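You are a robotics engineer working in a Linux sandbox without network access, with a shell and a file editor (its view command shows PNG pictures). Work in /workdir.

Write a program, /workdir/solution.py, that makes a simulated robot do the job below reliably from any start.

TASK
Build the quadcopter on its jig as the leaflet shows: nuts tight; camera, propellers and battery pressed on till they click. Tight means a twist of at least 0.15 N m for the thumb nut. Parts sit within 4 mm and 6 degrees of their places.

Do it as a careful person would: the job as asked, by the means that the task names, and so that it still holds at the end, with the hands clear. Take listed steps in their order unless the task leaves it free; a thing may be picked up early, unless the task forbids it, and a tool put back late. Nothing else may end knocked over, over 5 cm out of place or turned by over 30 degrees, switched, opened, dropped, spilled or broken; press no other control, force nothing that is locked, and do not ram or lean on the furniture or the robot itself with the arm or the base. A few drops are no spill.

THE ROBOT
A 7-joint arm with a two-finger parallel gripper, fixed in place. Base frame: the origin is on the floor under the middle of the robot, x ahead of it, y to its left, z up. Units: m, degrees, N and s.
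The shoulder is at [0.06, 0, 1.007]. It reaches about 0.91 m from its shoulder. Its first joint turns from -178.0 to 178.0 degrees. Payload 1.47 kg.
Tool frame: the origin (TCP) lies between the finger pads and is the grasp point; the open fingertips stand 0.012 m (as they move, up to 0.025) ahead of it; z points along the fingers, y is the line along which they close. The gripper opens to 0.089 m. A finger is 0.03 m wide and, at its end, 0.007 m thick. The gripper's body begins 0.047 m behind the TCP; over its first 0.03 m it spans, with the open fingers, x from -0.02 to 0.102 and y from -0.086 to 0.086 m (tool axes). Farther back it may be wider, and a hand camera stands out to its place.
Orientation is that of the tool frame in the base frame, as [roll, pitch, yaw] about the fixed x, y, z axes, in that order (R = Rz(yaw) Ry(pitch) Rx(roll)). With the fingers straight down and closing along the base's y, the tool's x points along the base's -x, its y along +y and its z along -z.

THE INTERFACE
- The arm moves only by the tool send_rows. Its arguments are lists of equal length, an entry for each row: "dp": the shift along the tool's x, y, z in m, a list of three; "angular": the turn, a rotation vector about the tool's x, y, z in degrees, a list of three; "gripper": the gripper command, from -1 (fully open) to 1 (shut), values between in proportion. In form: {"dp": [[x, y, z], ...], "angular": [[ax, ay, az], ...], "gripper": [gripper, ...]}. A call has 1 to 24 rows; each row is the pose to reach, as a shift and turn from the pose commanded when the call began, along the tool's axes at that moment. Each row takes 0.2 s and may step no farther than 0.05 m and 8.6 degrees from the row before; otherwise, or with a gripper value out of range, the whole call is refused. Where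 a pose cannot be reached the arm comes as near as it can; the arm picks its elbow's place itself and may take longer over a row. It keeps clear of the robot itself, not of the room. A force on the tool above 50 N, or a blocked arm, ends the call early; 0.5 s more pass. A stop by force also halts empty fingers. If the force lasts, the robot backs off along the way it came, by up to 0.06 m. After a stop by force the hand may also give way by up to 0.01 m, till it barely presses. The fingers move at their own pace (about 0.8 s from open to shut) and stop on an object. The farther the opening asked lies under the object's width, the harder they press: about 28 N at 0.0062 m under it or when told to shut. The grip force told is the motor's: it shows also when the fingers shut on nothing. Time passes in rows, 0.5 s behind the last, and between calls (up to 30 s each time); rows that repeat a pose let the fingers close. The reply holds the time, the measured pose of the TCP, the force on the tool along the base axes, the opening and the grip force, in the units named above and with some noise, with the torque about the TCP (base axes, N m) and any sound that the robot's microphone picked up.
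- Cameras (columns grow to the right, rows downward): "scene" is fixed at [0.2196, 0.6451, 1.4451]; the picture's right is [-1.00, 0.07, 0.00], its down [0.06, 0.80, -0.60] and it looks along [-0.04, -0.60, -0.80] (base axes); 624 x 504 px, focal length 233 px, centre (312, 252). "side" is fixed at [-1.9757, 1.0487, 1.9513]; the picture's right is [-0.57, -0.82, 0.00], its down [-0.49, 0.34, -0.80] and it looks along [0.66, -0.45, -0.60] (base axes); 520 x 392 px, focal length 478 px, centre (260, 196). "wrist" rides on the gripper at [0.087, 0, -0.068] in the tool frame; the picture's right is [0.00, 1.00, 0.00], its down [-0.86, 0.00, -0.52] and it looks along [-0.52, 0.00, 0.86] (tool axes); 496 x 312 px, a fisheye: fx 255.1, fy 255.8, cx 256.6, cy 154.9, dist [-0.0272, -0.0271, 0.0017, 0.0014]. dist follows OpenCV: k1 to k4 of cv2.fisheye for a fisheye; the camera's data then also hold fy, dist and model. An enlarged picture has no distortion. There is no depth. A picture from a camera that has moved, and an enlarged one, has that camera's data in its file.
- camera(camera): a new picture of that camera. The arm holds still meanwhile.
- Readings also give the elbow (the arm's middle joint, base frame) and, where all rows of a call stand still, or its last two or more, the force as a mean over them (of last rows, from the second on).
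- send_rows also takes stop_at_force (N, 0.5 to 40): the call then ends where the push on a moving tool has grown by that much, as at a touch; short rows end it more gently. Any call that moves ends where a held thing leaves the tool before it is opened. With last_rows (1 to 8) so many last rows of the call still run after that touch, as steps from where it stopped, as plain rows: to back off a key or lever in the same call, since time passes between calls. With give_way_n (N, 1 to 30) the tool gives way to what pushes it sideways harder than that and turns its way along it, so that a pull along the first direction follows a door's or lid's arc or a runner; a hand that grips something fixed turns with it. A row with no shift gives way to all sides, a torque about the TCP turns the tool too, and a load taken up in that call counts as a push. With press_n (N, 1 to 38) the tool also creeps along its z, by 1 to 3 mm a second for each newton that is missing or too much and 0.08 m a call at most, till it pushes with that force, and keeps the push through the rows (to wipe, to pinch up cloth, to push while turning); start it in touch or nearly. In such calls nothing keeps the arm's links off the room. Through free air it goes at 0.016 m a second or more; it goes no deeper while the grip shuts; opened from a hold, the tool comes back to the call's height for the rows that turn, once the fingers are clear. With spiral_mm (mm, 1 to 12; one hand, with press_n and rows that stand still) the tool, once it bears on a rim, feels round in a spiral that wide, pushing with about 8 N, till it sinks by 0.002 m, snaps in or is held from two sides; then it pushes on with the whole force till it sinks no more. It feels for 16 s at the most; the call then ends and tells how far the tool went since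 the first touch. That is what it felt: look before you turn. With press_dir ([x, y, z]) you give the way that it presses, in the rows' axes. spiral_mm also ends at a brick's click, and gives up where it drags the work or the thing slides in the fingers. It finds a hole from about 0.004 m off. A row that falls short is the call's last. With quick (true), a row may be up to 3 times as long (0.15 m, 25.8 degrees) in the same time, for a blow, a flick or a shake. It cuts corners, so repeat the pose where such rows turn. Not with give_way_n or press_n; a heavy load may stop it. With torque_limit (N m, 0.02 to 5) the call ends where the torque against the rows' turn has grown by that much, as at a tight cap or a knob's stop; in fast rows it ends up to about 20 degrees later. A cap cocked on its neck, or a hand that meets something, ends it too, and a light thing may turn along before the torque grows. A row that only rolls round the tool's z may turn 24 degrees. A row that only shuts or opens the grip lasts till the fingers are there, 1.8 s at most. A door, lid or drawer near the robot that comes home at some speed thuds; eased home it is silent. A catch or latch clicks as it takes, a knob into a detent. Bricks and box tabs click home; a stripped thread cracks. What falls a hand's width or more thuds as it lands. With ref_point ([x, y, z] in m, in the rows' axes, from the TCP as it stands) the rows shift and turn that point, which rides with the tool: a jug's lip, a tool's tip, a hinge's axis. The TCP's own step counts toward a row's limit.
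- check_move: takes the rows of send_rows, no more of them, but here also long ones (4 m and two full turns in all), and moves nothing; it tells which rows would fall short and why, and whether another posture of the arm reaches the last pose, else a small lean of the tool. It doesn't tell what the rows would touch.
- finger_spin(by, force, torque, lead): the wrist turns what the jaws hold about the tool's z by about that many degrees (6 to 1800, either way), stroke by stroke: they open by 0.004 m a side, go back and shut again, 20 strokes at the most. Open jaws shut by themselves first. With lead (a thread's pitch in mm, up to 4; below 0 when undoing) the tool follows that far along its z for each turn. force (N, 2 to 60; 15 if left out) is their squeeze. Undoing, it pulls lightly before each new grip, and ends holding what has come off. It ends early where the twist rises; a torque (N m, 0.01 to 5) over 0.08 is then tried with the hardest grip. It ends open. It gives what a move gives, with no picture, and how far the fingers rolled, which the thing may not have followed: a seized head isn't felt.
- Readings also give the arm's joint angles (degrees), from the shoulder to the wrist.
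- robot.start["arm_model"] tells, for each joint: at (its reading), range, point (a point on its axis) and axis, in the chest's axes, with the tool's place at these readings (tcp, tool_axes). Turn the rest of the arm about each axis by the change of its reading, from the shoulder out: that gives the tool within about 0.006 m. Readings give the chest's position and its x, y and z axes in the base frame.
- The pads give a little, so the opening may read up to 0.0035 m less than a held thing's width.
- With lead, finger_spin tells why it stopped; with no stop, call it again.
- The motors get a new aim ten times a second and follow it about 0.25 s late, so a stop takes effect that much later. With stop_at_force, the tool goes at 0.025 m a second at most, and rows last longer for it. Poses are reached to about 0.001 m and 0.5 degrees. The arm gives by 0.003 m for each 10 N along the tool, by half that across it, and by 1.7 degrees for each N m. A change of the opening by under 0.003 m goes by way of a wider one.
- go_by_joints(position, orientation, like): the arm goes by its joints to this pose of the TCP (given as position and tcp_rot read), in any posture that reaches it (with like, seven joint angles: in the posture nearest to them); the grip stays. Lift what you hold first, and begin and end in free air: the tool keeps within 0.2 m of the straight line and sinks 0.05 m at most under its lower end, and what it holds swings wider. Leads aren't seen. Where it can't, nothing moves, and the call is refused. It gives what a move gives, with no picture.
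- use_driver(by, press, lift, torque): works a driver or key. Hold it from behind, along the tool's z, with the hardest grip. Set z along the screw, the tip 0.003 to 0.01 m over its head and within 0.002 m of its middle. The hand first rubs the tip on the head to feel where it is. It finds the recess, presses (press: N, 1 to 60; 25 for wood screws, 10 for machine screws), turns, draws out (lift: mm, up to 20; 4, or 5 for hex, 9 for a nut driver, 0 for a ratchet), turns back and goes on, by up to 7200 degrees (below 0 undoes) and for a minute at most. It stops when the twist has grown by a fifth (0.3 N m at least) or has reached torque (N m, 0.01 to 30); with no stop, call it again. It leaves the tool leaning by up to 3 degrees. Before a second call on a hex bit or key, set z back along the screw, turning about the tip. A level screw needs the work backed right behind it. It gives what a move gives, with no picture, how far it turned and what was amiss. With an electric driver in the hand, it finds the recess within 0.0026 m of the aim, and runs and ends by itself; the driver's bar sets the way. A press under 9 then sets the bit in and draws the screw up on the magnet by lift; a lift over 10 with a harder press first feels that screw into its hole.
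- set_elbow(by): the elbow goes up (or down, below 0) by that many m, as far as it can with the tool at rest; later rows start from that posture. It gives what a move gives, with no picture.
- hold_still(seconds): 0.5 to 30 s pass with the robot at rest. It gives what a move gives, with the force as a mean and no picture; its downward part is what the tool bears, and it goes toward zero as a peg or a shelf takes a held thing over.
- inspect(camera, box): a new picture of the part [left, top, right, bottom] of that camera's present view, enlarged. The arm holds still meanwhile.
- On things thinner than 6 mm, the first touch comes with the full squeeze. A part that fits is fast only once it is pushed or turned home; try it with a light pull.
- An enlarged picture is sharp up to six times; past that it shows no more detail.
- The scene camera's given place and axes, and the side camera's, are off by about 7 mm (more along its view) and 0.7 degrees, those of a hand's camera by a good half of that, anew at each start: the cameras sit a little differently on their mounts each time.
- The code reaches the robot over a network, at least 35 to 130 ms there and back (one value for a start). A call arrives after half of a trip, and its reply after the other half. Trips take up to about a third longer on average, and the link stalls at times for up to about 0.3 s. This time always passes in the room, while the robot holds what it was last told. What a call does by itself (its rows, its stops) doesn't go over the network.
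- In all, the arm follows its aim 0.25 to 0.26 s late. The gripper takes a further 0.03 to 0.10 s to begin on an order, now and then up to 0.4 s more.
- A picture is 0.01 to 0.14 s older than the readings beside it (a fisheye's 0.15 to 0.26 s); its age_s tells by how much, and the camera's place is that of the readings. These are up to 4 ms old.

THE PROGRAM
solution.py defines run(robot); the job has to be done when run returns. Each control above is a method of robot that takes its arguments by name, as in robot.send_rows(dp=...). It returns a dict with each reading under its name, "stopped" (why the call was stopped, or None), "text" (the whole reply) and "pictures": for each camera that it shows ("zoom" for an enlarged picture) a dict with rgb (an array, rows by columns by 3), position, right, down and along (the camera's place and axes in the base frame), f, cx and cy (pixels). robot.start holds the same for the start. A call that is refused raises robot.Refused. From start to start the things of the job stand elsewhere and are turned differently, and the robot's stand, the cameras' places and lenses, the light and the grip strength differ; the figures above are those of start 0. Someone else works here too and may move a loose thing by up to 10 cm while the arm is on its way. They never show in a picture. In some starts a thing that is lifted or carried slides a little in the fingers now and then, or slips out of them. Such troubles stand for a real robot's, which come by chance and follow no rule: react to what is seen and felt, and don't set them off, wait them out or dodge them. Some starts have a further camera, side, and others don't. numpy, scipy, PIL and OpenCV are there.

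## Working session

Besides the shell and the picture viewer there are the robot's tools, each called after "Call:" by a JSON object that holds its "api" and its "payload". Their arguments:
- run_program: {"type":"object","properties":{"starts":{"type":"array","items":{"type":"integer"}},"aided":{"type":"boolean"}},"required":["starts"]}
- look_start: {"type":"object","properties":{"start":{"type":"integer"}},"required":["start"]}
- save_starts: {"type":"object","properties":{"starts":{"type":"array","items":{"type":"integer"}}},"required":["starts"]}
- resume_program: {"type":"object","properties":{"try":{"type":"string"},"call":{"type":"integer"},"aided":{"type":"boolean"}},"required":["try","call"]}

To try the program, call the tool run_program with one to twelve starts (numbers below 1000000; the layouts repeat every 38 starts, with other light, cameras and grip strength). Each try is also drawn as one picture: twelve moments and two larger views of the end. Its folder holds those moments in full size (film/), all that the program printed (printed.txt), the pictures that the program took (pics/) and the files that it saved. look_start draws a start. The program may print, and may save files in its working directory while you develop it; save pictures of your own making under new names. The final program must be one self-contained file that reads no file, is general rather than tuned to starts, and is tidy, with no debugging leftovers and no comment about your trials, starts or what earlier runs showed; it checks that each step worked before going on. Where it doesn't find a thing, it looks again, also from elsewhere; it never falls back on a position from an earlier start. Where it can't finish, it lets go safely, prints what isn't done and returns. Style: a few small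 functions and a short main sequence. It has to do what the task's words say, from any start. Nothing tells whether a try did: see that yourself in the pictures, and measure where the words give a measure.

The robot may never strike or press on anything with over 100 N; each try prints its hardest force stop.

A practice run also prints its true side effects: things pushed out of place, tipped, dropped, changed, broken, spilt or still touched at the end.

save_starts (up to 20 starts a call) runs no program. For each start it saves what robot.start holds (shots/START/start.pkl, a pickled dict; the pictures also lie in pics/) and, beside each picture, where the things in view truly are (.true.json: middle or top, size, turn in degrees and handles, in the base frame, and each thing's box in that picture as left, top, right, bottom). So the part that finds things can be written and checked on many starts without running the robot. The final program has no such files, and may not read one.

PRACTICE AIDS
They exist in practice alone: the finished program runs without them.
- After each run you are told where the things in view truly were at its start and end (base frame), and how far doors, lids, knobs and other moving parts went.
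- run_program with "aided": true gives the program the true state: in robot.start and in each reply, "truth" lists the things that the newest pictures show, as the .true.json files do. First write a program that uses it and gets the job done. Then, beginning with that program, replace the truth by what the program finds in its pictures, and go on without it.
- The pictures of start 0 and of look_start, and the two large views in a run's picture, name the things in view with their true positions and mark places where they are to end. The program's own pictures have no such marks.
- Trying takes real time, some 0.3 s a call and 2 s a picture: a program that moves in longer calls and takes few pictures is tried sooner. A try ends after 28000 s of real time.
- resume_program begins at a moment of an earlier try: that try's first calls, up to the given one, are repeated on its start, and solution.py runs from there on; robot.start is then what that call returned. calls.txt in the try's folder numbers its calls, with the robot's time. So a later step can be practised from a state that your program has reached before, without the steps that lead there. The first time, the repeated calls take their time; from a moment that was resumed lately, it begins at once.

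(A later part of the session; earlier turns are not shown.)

Call:
{"api": "run_program", "payload": {"starts": [57,53,43,46,47,48,49,51,40,41], "aided": true}}

```text
start 57: the program ran to its end; ended at 1648 s after 921 calls; force stops 0; side effects: none; picture: runs/021_start57/film.png
truly, at the start (base frame, m): bottom plate middle [0.559, -0.126, 0.773], turned 97.0 degrees; red motor arm middle [0.292, 0.239, 0.766], turned -116.0 degrees; yellow motor arm middle [0.456, 0.078, 0.763], turned -169.0 degrees; yellow motor arm middle [0.369, 0.028, 0.763], turned 86.0 degrees; red motor arm middle [0.461, 0.301, 0.761], turned -122.0 degrees; spacer sleeve middle [0.353, -0.426, 0.752], turned -33.0 degrees; spacer sleeve middle [0.299, 0.125, 0.752], turned -12.0 degrees; clamp plate middle [0.635, -0.343, 0.754], turned -2.0 degrees; speed controller board middle [0.422, -0.169, 0.756], turned -92.0 degrees; flight controller board middle [0.412, -0.241, 0.756], turned -92.0 degrees; top plate middle [0.535, -0.342, 0.759], turned -92.0 degrees; red propeller middle [0.317, 0.042, 0.744], turned -101.0 degrees; yellow propeller middle [0.618, 0.168, 0.744], turned 53.0 degrees; yellow propeller middle [0.593, -0.036, 0.745], turned -150.0 degrees; red propeller middle [0.412, 0.412, 0.75], turned -36.0 degrees; thumb nut middle [0.305, -0.056, 0.746], turned 135.0 degrees
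truly, at the end (base frame, m): bottom plate middle [0.449, 0.005, 0.783], turned -90.0 degrees; red motor arm middle [0.418, 0.051, 0.776], turned 131.0 degrees; yellow motor arm middle [0.502, 0.052, 0.776], turned 51.0 degrees; yellow motor arm middle [0.419, -0.041, 0.776], turned -130.0 degrees; red motor arm middle [0.503, -0.041, 0.776], turned -49.0 degrees; clamp plate middle [0.46, 0.005, 0.778], turned 90.0 degrees; speed controller board middle [0.467, 0.005, 0.774], turned -90.0 degrees; flight controller board middle [0.46, 0.005, 0.782], turned -90.0 degrees; top plate middle [0.46, 0.005, 0.798], turned 90.0 degrees; red propeller middle [0.393, 0.079, 0.788], turned -48.0 degrees; yellow propeller middle [0.394, -0.07, 0.788], turned -130.0 degrees; yellow propeller middle [0.526, 0.081, 0.788], turned 50.0 degrees; red propeller middle [0.528, -0.069, 0.788], turned -49.0 degrees; thumb nut middle [0.416, 0.005, 0.803], turned 86.0 degrees; thumb nut middle [0.504, 0.005, 0.803], turned -118.0 degrees; nose camera middle [0.388, 0.005, 0.772], turned -90.0 degrees
424 the fingers cannot get at the sleeve

start 53: the program ran to its end; ended at 2062 s after 1246 calls; force stops 0; side effects: quad battery is still touched; picture: runs/021_start53/film.png
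truly, at the start (base frame, m): bottom plate middle [0.475, 0.415, 0.769], turned 47.0 degrees; red motor arm middle [0.103, 0.457, 0.763], turned 175.0 degrees; yellow motor arm middle [0.497, 0.211, 0.763], turned -99.0 degrees; yellow motor arm middle [0.35, 0.505, 0.761], turned 155.0 degrees; red motor arm middle [0.299, 0.339, 0.768], turned 87.0 degrees; spacer sleeve middle [0.324, 0.16, 0.752], turned 14.0 degrees; spacer sleeve middle [0.613, 0.305, 0.752], turned -81.0 degrees; clamp plate middle [0.61, -0.074, 0.763], turned 29.0 degrees; speed controller board middle [0.534, 0.094, 0.756], turned -45.0 degrees; flight controller board middle [0.581, 0.039, 0.756], turned -45.0 degrees; top plate middle [0.738, 0.061, 0.759], turned -45.0 degrees; red propeller middle [0.158, 0.465, 0.751], turned 40.0 degrees; yellow propeller middle [0.287, 0.644, 0.744], turned -49.0 degrees; yellow propeller middle [0.371, 0.437, 0.75], turned -43.0 degrees; red propeller middle [0.372, 0.584, 0.744], turned 61.0 degrees; thumb nut middle [0.658, 0.252, 0.752], turned -168.0 degrees
truly, at the end (base frame, m): bottom plate middle [0.456, 0.251, 0.783], turned -45.0 degrees; red motor arm middle [0.401, 0.262, 0.776], turned 175.0 degrees; yellow motor arm middle [0.459, 0.321, 0.776], turned 96.0 degrees; yellow motor arm middle [0.466, 0.196, 0.776], turned -86.0 degrees; red motor arm middle [0.526, 0.255, 0.776], turned -5.0 degrees; clamp plate middle [0.463, 0.258, 0.778], turned 135.0 degrees; speed controller board middle [0.468, 0.263, 0.774], turned -45.0 degrees; flight controller board middle [0.463, 0.258, 0.782], turned -45.0 degrees; top plate middle [0.463, 0.258, 0.798], turned -45.0 degrees; red propeller middle [0.363, 0.265, 0.788], turned 175.0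 degrees; yellow propeller middle [0.468, 0.158, 0.788], turned 94.0 degrees; yellow propeller middle [0.455, 0.359, 0.788], turned 96.0 degrees; red propeller middle [0.564, 0.252, 0.788], turned 175.0 degrees; thumb nut middle [0.432, 0.227, 0.803], turned 49.0 degrees; thumb nut middle [0.495, 0.29, 0.803], turned 53.0 degrees; nose camera middle [0.412, 0.207, 0.772], turned -45.0 degrees
793 the battery slipped out of the fingers
838 the battery is not in its seat
879 the battery is not in its seat
919 the battery is not in its seat
959 the battery is not in its seat
1003 the battery is not in its seat
1046 the battery is not in its seat
1086 the battery is not in its seat
1128 the battery is not in its seat
1168 the battery is not in its seat
1208 the battery is not in its seat
KeyboardInterrupt
                                                            ^^^^^^^^^^^^^^^^^^^^^^^
KeyboardInterrupt

start 43: the program ran to its end; ended at 1591 s after 946 calls; force stops 0; side effects: none; picture: runs/021_start43/film.png
truly, at the start (base frame, m): bottom plate middle [0.636, 0.341, 0.769], turned 58.0 degrees; red motor arm middle [0.224, 0.336, 0.761], turned -111.0 degrees; yellow motor arm middle [0.461, 0.477, 0.755], turned 165.0 degrees; yellow motor arm middle [0.359, 0.535, 0.762], turned -110.0 degrees; red motor arm middle [0.582, 0.208, 0.763], turned 169.0 degrees; spacer sleeve middle [0.362, 0.217, 0.752], turned -140.0 degrees; spacer sleeve middle [0.427, 0.139, 0.752], turned 108.0 degrees; clamp plate middle [0.739, 0.101, 0.766], turned -17.0 degrees; speed controller board middle [0.605, 0.094, 0.756], turned -45.0 degrees; flight controller board middle [0.651, 0.039, 0.756], turned -45.0 degrees; top plate middle [0.809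, 0.061, 0.759], turned -45.0 degrees; red propeller middle [0.48, 0.368, 0.749], turned 146.0 degrees; yellow propeller middle [0.218, 0.515, 0.746], turned 52.0 degrees; yellow propeller middle [0.546, 0.448, 0.744], turned 47.0 degrees; red propeller middle [0.321, 0.519, 0.753], turned -40.0 degrees; thumb nut middle [0.612, -0.091, 0.746], turned -103.0 degrees
truly, at the end (base frame, m): bottom plate middle [0.526, 0.251, 0.783], turned -45.0 degrees; red motor arm middle [0.472, 0.262, 0.776], turned 175.0 degrees; yellow motor arm middle [0.53, 0.321, 0.776], turned 95.0 degrees; yellow motor arm middle [0.538, 0.197, 0.776], turned -84.0 degrees; red motor arm middle [0.596, 0.256, 0.776], turned -4.0 degrees; clamp plate middle [0.534, 0.258, 0.778], turned -45.0 degrees; speed controller board middle [0.538, 0.263, 0.774], turned -45.0 degrees; flight controller board middle [0.534, 0.259, 0.782], turned -45.0 degrees; top plate middle [0.534, 0.258, 0.798], turned -45.0 degrees; red propeller middle [0.634, 0.253, 0.788], turned -5.0 degrees; yellow propeller middle [0.541, 0.159, 0.788], turned 96.0 degrees; yellow propeller middle [0.527, 0.359, 0.788], turned -85.0 degrees; red propeller middle [0.434, 0.265, 0.788], turned -5.0 degrees; thumb nut middle [0.503, 0.228, 0.803], turned -68.0 degrees; thumb nut middle [0.565, 0.29, 0.803], turned -92.0 degrees; nose camera middle [0.483, 0.207, 0.772], turned -45.0 degrees
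597 the thumb nut slipped out of the fingers
611 the fingers met something at the thumb nut

start 46: the program ran to its end; ended at 2005 s after 1139 calls; force stops 0; side effects: none; picture: runs/021_start46/film.png
truly, at the start (base frame, m): bottom plate middle [0.433, 0.471, 0.769], turned 33.0 degrees; red motor arm middle [0.036, 0.645, 0.755], turned -122.0 degrees; yellow motor arm middle [0.25, 0.288, 0.755], turned -46.0 degrees; yellow motor arm middle [0.228, 0.612, 0.761], turned 5.0 degrees; red motor arm middle [0.095, 0.544, 0.768], turned 71.0 degrees; spacer sleeve middle [0.612, 0.051, 0.752], turned -129.0 degrees; spacer sleeve middle [0.353, 0.083, 0.752], turned 26.0 degrees; clamp plate middle [0.597, 0.303, 0.76], turned 128.0 degrees; speed controller board middle [0.428, 0.2, 0.756], turned -45.0 degrees; flight controller board middle [0.474, 0.145, 0.756], turned -45.0 degrees; top plate middle [0.632, 0.167, 0.759], turned -45.0 degrees; red propeller middle [0.306, 0.414, 0.752], turned 126.0 degrees; yellow propeller middle [0.163, 0.662, 0.75], turned 66.0 degrees; yellow propeller middle [-0.021, 0.487, 0.745], turned 108.0 degrees; red propeller middle [0.344, 0.55, 0.746], turned -118.0 degrees; thumb nut middle [0.304, 0.184, 0.746], turned 147.0 degrees
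truly, at the end (base frame, m): bottom plate middle [0.349, 0.356, 0.783], turned -45.0 degrees; red motor arm middle [0.419, 0.36, 0.776], turned -5.0 degrees; yellow motor arm middle [0.36, 0.302, 0.776], turned -85.0 degrees; yellow motor arm middle [0.353, 0.426, 0.776], turned 96.0 degrees; red motor arm middle [0.295, 0.366, 0.776], turned 177.0 degrees; clamp plate middle [0.357, 0.363, 0.778], turned 135.0 degrees; speed controller board middle [0.362, 0.368, 0.774], turned -45.0 degrees; flight controller board middle [0.357, 0.363, 0.782], turned -45.0 degrees; top plate middle [0.357, 0.363, 0.798], turned -45.0 degrees; red propeller middle [0.186, 0.509, 0.75], turned -60.0 degrees; yellow propeller middle [0.162, 0.662, 0.75], turned 66.0 degrees; yellow propeller middle [-0.021, 0.487, 0.745], turned 109.0 degrees; red propeller middle [0.202, 0.561, 0.75], turned 150.0 degrees; thumb nut middle [0.326, 0.333, 0.803], turned -38.0 degrees; thumb nut middle [0.388, 0.395, 0.803], turned 1.0 degrees; nose camera middle [0.306, 0.312, 0.772], turned -45.0 degrees
1139 not done: yellow propeller, red propeller, red propeller, yellow propeller, battery, tightening the nuts

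start 47: the program ran to its end; ended at 1601 s after 947 calls; force stops 0; side effects: none; picture: runs/021_start47/film.png
truly, at the start (base frame, m): bottom plate middle [0.65, 0.223, 0.779], turned -41.0 degrees; red motor arm middle [0.315, 0.692, 0.76], turned -42.0 degrees; yellow motor arm middle [0.367, 0.502, 0.761], turned 179.0 degrees; yellow motor arm middle [0.29, 0.322, 0.759], turned -91.0 degrees; red motor arm middle [0.097, 0.463, 0.766], turned -79.0 degrees; spacer sleeve middle [0.225, 0.29, 0.752], turned -41.0 degrees; spacer sleeve middle [0.366, 0.153, 0.752], turned 5.0 degrees; clamp plate middle [0.686, -0.045, 0.754], turned 149.0 degrees; speed controller board middle [0.545, 0.141, 0.756], turned -50.0 degrees; flight controller board middle [0.587, 0.081, 0.756], turned -50.0 degrees; top plate middle [0.746, 0.09, 0.759], turned -50.0 degrees; red propeller middle [0.417, 0.225, 0.752], turned 34.0 degrees; yellow propeller middle [0.223, 0.563, 0.751], turned 136.0 degrees; yellow propeller middle [0.285, 0.726, 0.745], turned 119.0 degrees; red propeller middle [0.235, 0.646, 0.75], turned 95.0 degrees; thumb nut middle [0.597, 0.314, 0.751], turned 51.0 degrees
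truly, at the end (base frame, m): bottom plate middle [0.456, 0.321, 0.783], turned -45.0 degrees; red motor arm middle [0.401, 0.331, 0.776], turned 176.0 degrees; yellow motor arm middle [0.467, 0.267, 0.776], turned -84.0 degrees; yellow motor arm middle [0.458, 0.391, 0.776], turned 97.0 degrees; red motor arm middle [0.525, 0.326, 0.776], turned -4.0 degrees; clamp plate middle [0.463, 0.329, 0.778], turned -45.0 degrees; speed controller board middle [0.468, 0.333, 0.774], turned -44.0 degrees; flight controller board middle [0.463, 0.329, 0.782], turned -44.0 degrees; top plate middle [0.463, 0.329, 0.798], turned 135.0 degrees; red propeller middle [0.564, 0.324, 0.788], turned 176.0 degrees; yellow propeller middle [0.471, 0.229, 0.788], turned -85.0 degrees; yellow propeller middle [0.454, 0.429, 0.788], turned -84.0 degrees; red propeller middle [0.363, 0.334, 0.788], turned 176.0 degrees; thumb nut middle [0.432, 0.298, 0.803], turned 86.0 degrees; thumb nut middle [0.494, 0.36, 0.803], turned -28.0 degrees; nose camera middle [0.412, 0.278, 0.772], turned -45.0 degrees
112 the yellow motor arm slipped out of the fingers
275 the yellow motor arm slipped out of the fingers
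802 the yellow propeller slipped out of the fingers

start 48: the program ran to its end; ended at 1500 s after 896 calls; force stops 0; side effects: none; picture: runs/021_start48/film.png
truly, at the start (base frame, m): bottom plate middle [0.646, 0.203, 0.779], turned 22.0 degrees; red motor arm middle [0.182, 0.414, 0.768], turned -68.0 degrees; yellow motor arm middle [0.423, 0.518, 0.762], turned 58.0 degrees; yellow motor arm middle [0.13, 0.57, 0.76], turned 114.0 degrees; red motor arm middle [0.404, 0.224, 0.755], turned 139.0 degrees; spacer sleeve middle [0.461, 0.284, 0.76], turned 15.0 degrees; spacer sleeve middle [0.355, 0.187, 0.752], turned -179.0 degrees; clamp plate middle [0.52, 0.432, 0.756], turned -147.0 degrees; speed controller board middle [0.534, 0.165, 0.756], turned -45.0 degrees; flight controller board middle [0.581, 0.11, 0.756], turned -45.0 degrees; top plate middle [0.738, 0.132, 0.759], turned -45.0 degrees; red propeller middle [0.255, 0.278, 0.744], turned -15.0 degrees; yellow propeller middle [0.305, 0.338, 0.75], turned -51.0 degrees; yellow propeller middle [0.329, 0.595, 0.75], turned 140.0 degrees; red propeller middle [0.431, 0.692, 0.744], turned -13.0 degrees; thumb nut middle [0.813, 0.233, 0.746], turned 20.0 degrees
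truly, at the end (base frame, m): bottom plate middle [0.455, 0.322, 0.783], turned -45.0 degrees; red motor arm middle [0.401, 0.332, 0.776], turned 176.0 degrees; yellow motor arm middle [0.466, 0.267, 0.776], turned -85.0 degrees; yellow motor arm middle [0.46, 0.392, 0.776], turned 95.0 degrees; red motor arm middle [0.525, 0.326, 0.776], turned -5.0 degrees; clamp plate middle [0.463, 0.329, 0.778], turned -45.0 degrees; speed controller board middle [0.468, 0.334, 0.774], turned -45.0 degrees; flight controller board middle [0.463, 0.329, 0.782], turned -45.0 degrees; top plate middle [0.463, 0.329, 0.798], turned -45.0 degrees; red propeller middle [0.363, 0.335, 0.788], turned 176.0 degrees; yellow propeller middle [0.469, 0.229, 0.788], turned 95.0 degrees; yellow propeller middle [0.456, 0.43, 0.788], turned -85.0 degrees; red propeller middle [0.564, 0.323, 0.788], turned -5.0 degrees; thumb nut middle [0.432, 0.298, 0.803], turned -42.0 degrees; thumb nut middle [0.494, 0.36, 0.803], turned -94.0 degrees; nose camera middle [0.412, 0.278, 0.772], turned -45.0 degrees
370 the camera has moved

start 49: the program ran to its end; ended at 2401 s after 1481 calls; force stops 0; side effects: none; picture: runs/021_start49/film.png
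truly, at the start (base frame, m): bottom plate middle [0.606, 0.238, 0.779], turned -46.0 degrees; red motor arm middle [0.228, 0.595, 0.761], turned 157.0 degrees; yellow motor arm middle [0.537, 0.423, 0.76], turned 90.0 degrees; yellow motor arm middle [0.513, 0.657, 0.755], turned 122.0 degrees; red motor arm middle [0.192, 0.414, 0.761], turned -85.0 degrees; spacer sleeve middle [0.331, 0.217, 0.752], turned -2.0 degrees; spacer sleeve middle [0.379, 0.326, 0.76], turned -102.0 degrees; clamp plate middle [0.666, 0.176, 0.766], turned -46.0 degrees; speed controller board middle [0.518, 0.155, 0.756], turned -46.0 degrees; flight controller board middle [0.564, 0.099, 0.756], turned -46.0 degrees; top plate middle [0.722, 0.119, 0.759], turned -46.0 degrees; red propeller middle [0.136, 0.444, 0.75], turned 31.0 degrees; yellow propeller middle [0.471, 0.447, 0.752], turned -9.0 degrees; yellow propeller middle [0.581, 0.353, 0.747], turned 5.0 degrees; red propeller middle [0.497, 0.731, 0.744], turned -131.0 degrees; thumb nut middle [0.715, 0.002, 0.746], turned 146.0 degrees
truly, at the end (base frame, m): bottom plate middle [0.456, 0.321, 0.783], turned -45.0 degrees; red motor arm middle [0.526, 0.326, 0.776], turned -4.0 degrees; yellow motor arm middle [0.461, 0.391, 0.776], turned 94.0 degrees; yellow motor arm middle [0.466, 0.267, 0.776], turned -86.0 degrees; red motor arm middle [0.402, 0.331, 0.776], turned 176.0 degrees; clamp plate middle [0.464, 0.329, 0.778], turned -45.0 degrees; speed controller board middle [0.468, 0.333, 0.774], turned -45.0 degrees; flight controller board middle [0.464, 0.329, 0.782], turned -45.0 degrees; top plate middle [0.464, 0.328, 0.798], turned -45.0 degrees; red propeller middle [0.564, 0.323, 0.788], turned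 175.0 degrees; yellow propeller middle [0.456, 0.449, 0.755], turned -37.0 degrees; yellow propeller middle [0.458, 0.429, 0.788], turned -86.0 degrees; red propeller middle [0.363, 0.334, 0.788], turned -3.0 degrees; thumb nut middle [0.495, 0.36, 0.803], turned 163.0 degrees; thumb nut middle [0.433, 0.298, 0.803], turned 142.0 degrees; nose camera middle [0.412, 0.278, 0.772], turned -45.0 degrees
102 the fingers cannot get at the yellow propeller
165 the yellow propeller was not caught
450 the fingers met something at the flight controller
460 the fingers met something at the flight controller
870 there is no free way for the arm
917 there is no free way for the arm
917 there is no free way for the arm
1102 no yellow propeller was found
1254 no yellow propeller was found
1413 no yellow propeller was found
KeyboardInterrupt
                                                            ^^^^^^^^^^^^^^^^^^^^^^^
KeyboardInterrupt

start 51: the program ran to its end; ended at 1775 s after 998 calls; force stops 0; side effects: none; picture: runs/021_start51/film.png
truly, at the start (base frame, m): bottom plate middle [0.661, 0.167, 0.779], turned 128.0 degrees; red motor arm middle [0.316, 0.495, 0.766], turned 64.0 degrees; yellow motor arm middle [0.171, 0.459, 0.762], turned -176.0 degrees; yellow motor arm middle [0.375, 0.396, 0.766], turned 76.0 degrees; red motor arm middle [0.283, 0.568, 0.755], turned 36.0 degrees; spacer sleeve middle [0.454, -0.028, 0.752], turned 102.0 degrees; spacer sleeve middle [0.531, 0.212, 0.76], turned 8.0 degrees; clamp plate middle [0.727, 0.092, 0.766], turned -49.0 degrees; speed controller board middle [0.57, 0.059, 0.756], turned -45.0 degrees; flight controller board middle [0.616, 0.004, 0.756], turned -45.0 degrees; top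 plate middle [0.774, 0.025, 0.759], turned -45.0 degrees; red propeller middle [0.503, 0.431, 0.744], turned -44.0 degrees; yellow propeller middle [0.129, 0.32, 0.744], turned -14.0 degrees; yellow propeller middle [0.325, 0.169, 0.744], turned 37.0 degrees; red propeller middle [0.445, 0.511, 0.745], turned -118.0 degrees; thumb nut middle [0.78, -0.093, 0.746], turned 6.0 degrees
truly, at the end (base frame, m): bottom plate middle [0.491, 0.215, 0.783], turned -45.0 degrees; red motor arm middle [0.437, 0.226, 0.776], turned 176.0 degrees; yellow motor arm middle [0.503, 0.161, 0.776], turned -84.0 degrees; yellow motor arm middle [0.496, 0.285, 0.776], turned 95.0 degrees; red motor arm middle [0.561, 0.219, 0.776], turned -6.0 degrees; clamp plate middle [0.499, 0.222, 0.778], turned 135.0 degrees; speed controller board middle [0.503, 0.227, 0.774], turned -44.0 degrees; flight controller board middle [0.499, 0.222, 0.782], turned -44.0 degrees; top plate middle [0.499, 0.222, 0.798], turned 135.0 degrees; red propeller middle [0.599, 0.215, 0.788], turned 175.0 degrees; yellow propeller middle [0.492, 0.323, 0.788], turned -85.0 degrees; yellow propeller middle [0.506, 0.123, 0.788], turned -85.0 degrees; red propeller middle [0.399, 0.228, 0.788], turned -4.0 degrees; thumb nut middle [0.53, 0.254, 0.803], turned -154.0 degrees; thumb nut middle [0.468, 0.192, 0.803], turned -66.0 degrees; nose camera middle [0.448, 0.171, 0.772], turned -45.0 degrees
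171 the red motor arm slipped out of the fingers
195 the red motor arm slipped out of the fingers
275 the yellow motor arm slipped out of the fingers
375 the clamp plate slipped out of the fingers
499 the fingers cannot get at the camera
503 the fingers cannot get at the camera
925 the yellow propeller has moved

start 40: the program ran to its end; ended at 1518 s after 877 calls; force stops 0; side effects: none; picture: runs/021_start40/film.png
truly, at the start (base frame, m): bottom plate middle [0.625, 0.362, 0.768], turned 50.0 degrees; red motor arm middle [0.237, 0.667, 0.76], turned -146.0 degrees; yellow motor arm middle [0.299, 0.576, 0.761], turned 140.0 degrees; yellow motor arm middle [0.329, 0.213, 0.755], turned -27.0 degrees; red motor arm middle [0.168, 0.506, 0.766], turned 173.0 degrees; spacer sleeve middle [0.231, 0.289, 0.752], turned 40.0 degrees; spacer sleeve middle [0.627, 0.124, 0.758], turned 12.0 degrees; clamp plate middle [0.673, 0.246, 0.761], turned 139.0 degrees; speed controller board middle [0.532, 0.171, 0.756], turned -45.0 degrees; flight controller board middle [0.578, 0.115, 0.756], turned -45.0 degrees; top plate middle [0.736, 0.136, 0.759], turned -45.0 degrees; red propeller middle [0.447, 0.491, 0.746], turned -166.0 degrees; yellow propeller middle [0.336, 0.356, 0.746], turned 19.0 degrees; yellow propeller middle [0.157, 0.482, 0.751], turned 40.0 degrees; red propeller middle [0.344, 0.703, 0.744], turned -52.0 degrees; thumb nut middle [0.465, 0.275, 0.754], turned 57.0 degrees
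truly, at the end (base frame, m): bottom plate middle [0.455, 0.321, 0.783], turned -45.0 degrees; red motor arm middle [0.525, 0.326, 0.776], turned -4.0 degrees; yellow motor arm middle [0.459, 0.391, 0.776], turned 96.0 degrees; yellow motor arm middle [0.466, 0.267, 0.776], turned -85.0 degrees; red motor arm middle [0.401, 0.331, 0.776], turned 176.0 degrees; clamp plate middle [0.462, 0.329, 0.778], turned -45.0 degrees; speed controller board middle [0.467, 0.333, 0.774], turned -45.0 degrees; flight controller board middle [0.462, 0.329, 0.782], turned -45.0 degrees; top plate middle [0.463, 0.328, 0.798], turned -45.0 degrees; red propeller middle [0.563, 0.323, 0.788], turned 176.0 degrees; yellow propeller middle [0.455, 0.429, 0.788], turned -84.0 degrees; yellow propeller middle [0.469, 0.229, 0.788], turned 94.0 degrees; red propeller middle [0.362, 0.334, 0.788], turned 177.0 degrees; thumb nut middle [0.494, 0.36, 0.803], turned -141.0 degrees; thumb nut middle [0.432, 0.298, 0.803], turned -160.0 degrees; nose camera middle [0.411, 0.278, 0.772], turned -45.0 degrees
129 the bottom plate slipped out of the fingers

start 41: the program ran to its end; ended at 1393 s after 846 calls; force stops 0; side effects: none; picture: runs/021_start41/film.png
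truly, at the start (base frame, m): bottom plate middle [0.534, 0.281, 0.776], turned 147.0 degrees; red motor arm middle [0.189, 0.249, 0.755], turned 149.0 degrees; yellow motor arm middle [0.3, 0.455, 0.766], turned -164.0 degrees; yellow motor arm middle [0.233, 0.689, 0.758], turned 169.0 degrees; red motor arm middle [0.184, 0.484, 0.761], turned -120.0 degrees; spacer sleeve middle [0.578, 0.059, 0.758], turned -6.0 degrees; spacer sleeve middle [0.598, 0.197, 0.758], turned -82.0 degrees; clamp plate middle [0.709, 0.247, 0.751], turned 47.0 degrees; speed controller board middle [0.464, 0.165, 0.756], turned -45.0 degrees; flight controller board middle [0.51, 0.11, 0.756], turned -45.0 degrees; top plate middle [0.668, 0.132, 0.759], turned -45.0 degrees; red propeller middle [0.478, 0.453, 0.744], turned 143.0 degrees; yellow propeller middle [0.227, 0.665, 0.748], turned -36.0 degrees; yellow propeller middle [0.102, 0.593, 0.75], turned -105.0 degrees; red propeller middle [0.274, 0.43, 0.751], turned -66.0 degrees; thumb nut middle [0.342, 0.144, 0.746], turned 39.0 degrees
truly, at the end (base frame, m): bottom plate middle [0.385, 0.321, 0.783], turned -45.0 degrees; red motor arm middle [0.331, 0.331, 0.776], turned 177.0 degrees; yellow motor arm middle [0.388, 0.391, 0.776], turned 97.0 degrees; yellow motor arm middle [0.396, 0.267, 0.776], turned -85.0 degrees; red motor arm middle [0.455, 0.326, 0.776], turned -4.0 degrees; clamp plate middle [0.393, 0.329, 0.778], turned 135.0 degrees; speed controller board middle [0.397, 0.334, 0.774], turned -45.0 degrees; flight controller board middle [0.393, 0.329, 0.782], turned -45.0 degrees; top plate middle [0.393, 0.328, 0.798], turned 135.0 degrees; red propeller middle [0.293, 0.333, 0.788], turned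 176.0 degrees; yellow propeller middle [0.384, 0.429, 0.788], turned -84.0 degrees; yellow propeller middle [0.4, 0.229, 0.788], turned -84.0 degrees; red propeller middle [0.493, 0.324, 0.788], turned 176.0 degrees; thumb nut middle [0.362, 0.298, 0.803], turned -161.0 degrees; thumb nut middle [0.424, 0.36, 0.803], turned -165.0 degrees; nose camera middle [0.342, 0.278, 0.772], turned -45.0 degrees
```

```bash
cd /workdir; ls; ls runs | tail -20; wc -l src/*.py tmp/dev.py; cat tmp/lg; cat src/h_job.py
```

```text
build.py
pics
runs
shots
solution.py
src
start0
tmp
018_start2
018_start3
020_start0
020_start1
020_start12
020_start18
020_start4
020_start5
020_start6
020_start7
021_start40
021_start41
021_start43
021_start46
021_start47
021_start48
021_start49
021_start51
021_start53
021_start57
   212 src/a_geom.py
   170 src/b_parts.py
   286 src/c_arm.py
   258 src/d_vision.py
   295 src/e_bench.py
   173 src/f_grips.py
   411 src/g_hands.py
   171 src/h_job.py
   112 tmp/dev.py
  2088 total
#!/bin/bash
grep -v '^ *[0-9]* *[0-9.]*   \. ' /workdir/runs/$1/out.txt | cut -c1-${2:-170}


# ---------------------------------------------------------------- the job

class Job:
    """The leaflet's steps, and the clearing up that they need."""

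    def __init__(self, robot):
        self.arm = Arm(robot)
        self.eyes = Eyes(self.arm)
        self.hands = Hands(self.arm, self.eyes)
        self.built, self.shaken = {}, False

    @property
    def scene(self):
        return self.eyes.scene

    def seat(self, step):
        """Where the step's part belongs, going by the part that carries it."""
        frame = self.scene.jig.T @ ON_JIG
        if step.host is None:
            return frame
        host, back = self.built[step.host], inv(STEPS[step.host].seat)
        return min(host.T @ host.kind.twins @ back, key=lambda T: angle_between(T, frame)) @ step.seat

    def park(self, thing, views, depth=0):
        """Stand a loose part on a free place, or first one that keeps the fingers from it; failing that, shove it."""
        upper = self.scene.lying_on(thing)
        if upper and depth < 3:
            return self.park(*self.eyes.find(upper.kind, upper), depth + 1)
        grip = parking_grip(thing, self.scene)
        if grip:
            self.hands.pick(thing, grip, views)
            return self.hands.set_down(grip.goal)
        for other in self.scene.neighbours(thing) if depth < 3 else ():
            if parking_grip(thing, self.scene, other):
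                return self.park(*self.eyes.find(other.kind, other), depth + 1)
        shove = best_shove(thing, self.scene)
        if not shove:
            raise Trouble(f"the fingers cannot get at the {thing.kind.name}")
        return self.hands.shove(thing, *shove)

    def clear_jig(self, step):
        """Park the parts that lie in the way, but for one that this step can take straight from there."""
        for _ in range(12):
            things = sorted((t for t in self.scene.in_the_way() if t.tries < 3), key=lambda t: (t.kind is step.kind, t.tries))
            if not things or (len(things) == 1 and things[0].kind is step.kind):
                return
            thing, views = self.eyes.find(things[0].kind, things[0])
            if thing in self.scene.in_the_way():
                thing.tries += 1
                self.park(thing, views)
                thing.tries -= 1

    def check_seat(self, thing, goal):
        """Whether the part is seen to sit in its seat, at a first look or at a second and more searching one."""
        if self.scene.seated(thing, self.eyes.two_looks(thing.middle, thing.shape.radius + 15)):
            return True
        return self.eyes.study(thing) and thing.kind.apart(thing.T, goal) < 2 and abs(thing.T - goal)[2, 3] < 1.8

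    def check_frame(self):
        """Measure the bottom plate and the arms anew while they lie open; what has left its seat counts as loose again."""
        for number in sorted(self.built) if len(self.built) <= FRAME else ():
            thing = self.built[number]
            thing.loose = True
            if 0 in self.built and self.check_seat(thing, self.seat(STEPS[number])):
                thing.loose = False
            else:
                del self.built[number]
        self.shaken = False

    def put_in(self, thing, goal, step):
        """Put the part that is held into its seat, make it fast if the step asks for that, and check the result."""
        self.arm.clicked, self.shaken = False, True
        if step.fix == "screw":
            goal = turned(goal, wound_back(goal @ inv(self.hands.held)))
        self.hands.insert(goal, step)
        if step.fix == "screw":
            self.hands.run_down(goal)
        elif step.fix == "click":
            self.hands.press_home(goal)
        else:
            self.hands.let_go()
        thing.T = goal
        self.scene.things.append(thing)
        if not (self.arm.clicked if step.fix == "click" else self.check_seat(thing, goal)):
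            if step.fix == "screw":
                self.hands.run_up(goal)
            raise Trouble(f"the {thing.kind.name} is not in its seat")
        thing.loose = self.shaken = False

    def fit(self, step):
        """Bring the step's part to its seat and return it, or only make it easier to get at."""
        if step.kind in PROPELLERS.values():
            motor = self.built[step.host]
            self.scene.seated(motor, self.eyes.two_looks(carry(motor.T, (-10, 0, 15)), 45), 5)
        thing, views = self.eyes.find(step.kind)
        goals = self.seat(step) @ step.kind.twins
        thing.tries += 1
        crowd = self.scene.neighbours(thing, 25)
        if crowd and thing.tries % 3 == 0:
            return self.park(*self.eyes.find(crowd[0].kind, crowd[0]))
        grip = best_grip(thing, goals, np.zeros(len(goals)), self.scene.room(thing), step)
        if self.scene.lying_on(thing) or not grip or (grip.merit < 0.2 and not thing.parked):
            self.park(thing, views)
            thing.tries -= 1
            return None
        self.hands.pick(thing, grip, views)
        self.put_in(thing, grip.goal, step)
        return thing

    def recover(self):
        """After a mishap, put down what is still held, look for what was dropped, and check what may have been moved."""
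        if self.hands.thing:
            self.hands.set_down()
        if self.hands.dropped:
            thing, self.hands.dropped = self.hands.dropped, None
            self.eyes.trace(thing)
        if self.shaken:
            self.check_frame()

    def advance(self):
        """Have one go at the first step that is not done, and tell whether it is done now."""
        self.recover()
        number = min(set(range(len(STEPS))) - set(self.built))
        self.clear_jig(STEPS[number])
        thing = self.fit(STEPS[number])
        if thing:
            self.built[number], self.shaken = thing, len(self.built) + 1 == FRAME
        return bool(thing)

    def build(self, count):
        """Work through the leaflet till this many parts are fitted, and tell whether they are."""
        for _ in range(count + 10):
            if len(self.built) < count and not self.keep_trying(self.advance, 14):
                break
        return len(self.built) == count

    def tighten_nuts(self):
        """Tighten the nuts by turns, so that the stack stays level, till one is found tight again."""
        seats = [thing.T for thing in self.built.values() if thing.kind is NUT]
        return any(self.hands.tighten(seats[turn % 2]) and turn > 1 for turn in range(1, 7))

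    def keep_trying(self, action, count):
        """Repeat the action till it tells that it has worked, this many times at the most."""
        for _ in range(count):
            try:
                if action():
                    return True
            except (Trouble, self.arm.robot.Refused) as trouble:
                print(trouble)
        return False

    def withdraw(self):
        """Lower whatever is still held till it touches, let go, and take the hand clear."""
        if self.hands.thing:
            self.hands.feel_to(shifted(self.arm.T, -150 * UP), 3)
            self.hands.let_go()
        self.arm.line(shifted(self.arm.T, 90 * UP), rest=2)
        return True


def run(robot):
    job = Job(robot)
    tight = job.keep_trying(job.eyes.survey, 3) and job.build(STACK) and job.keep_trying(job.tighten_nuts, 3)
    if tight:
        job.build(len(STEPS))
    job.keep_trying(job.withdraw, 2)
    undone = [step.kind.name for number, step in enumerate(STEPS) if number not in job.built]
    if undone:
        print("not done:", ", ".join(undone + ["tightening the nuts"] * (not tight)))
```

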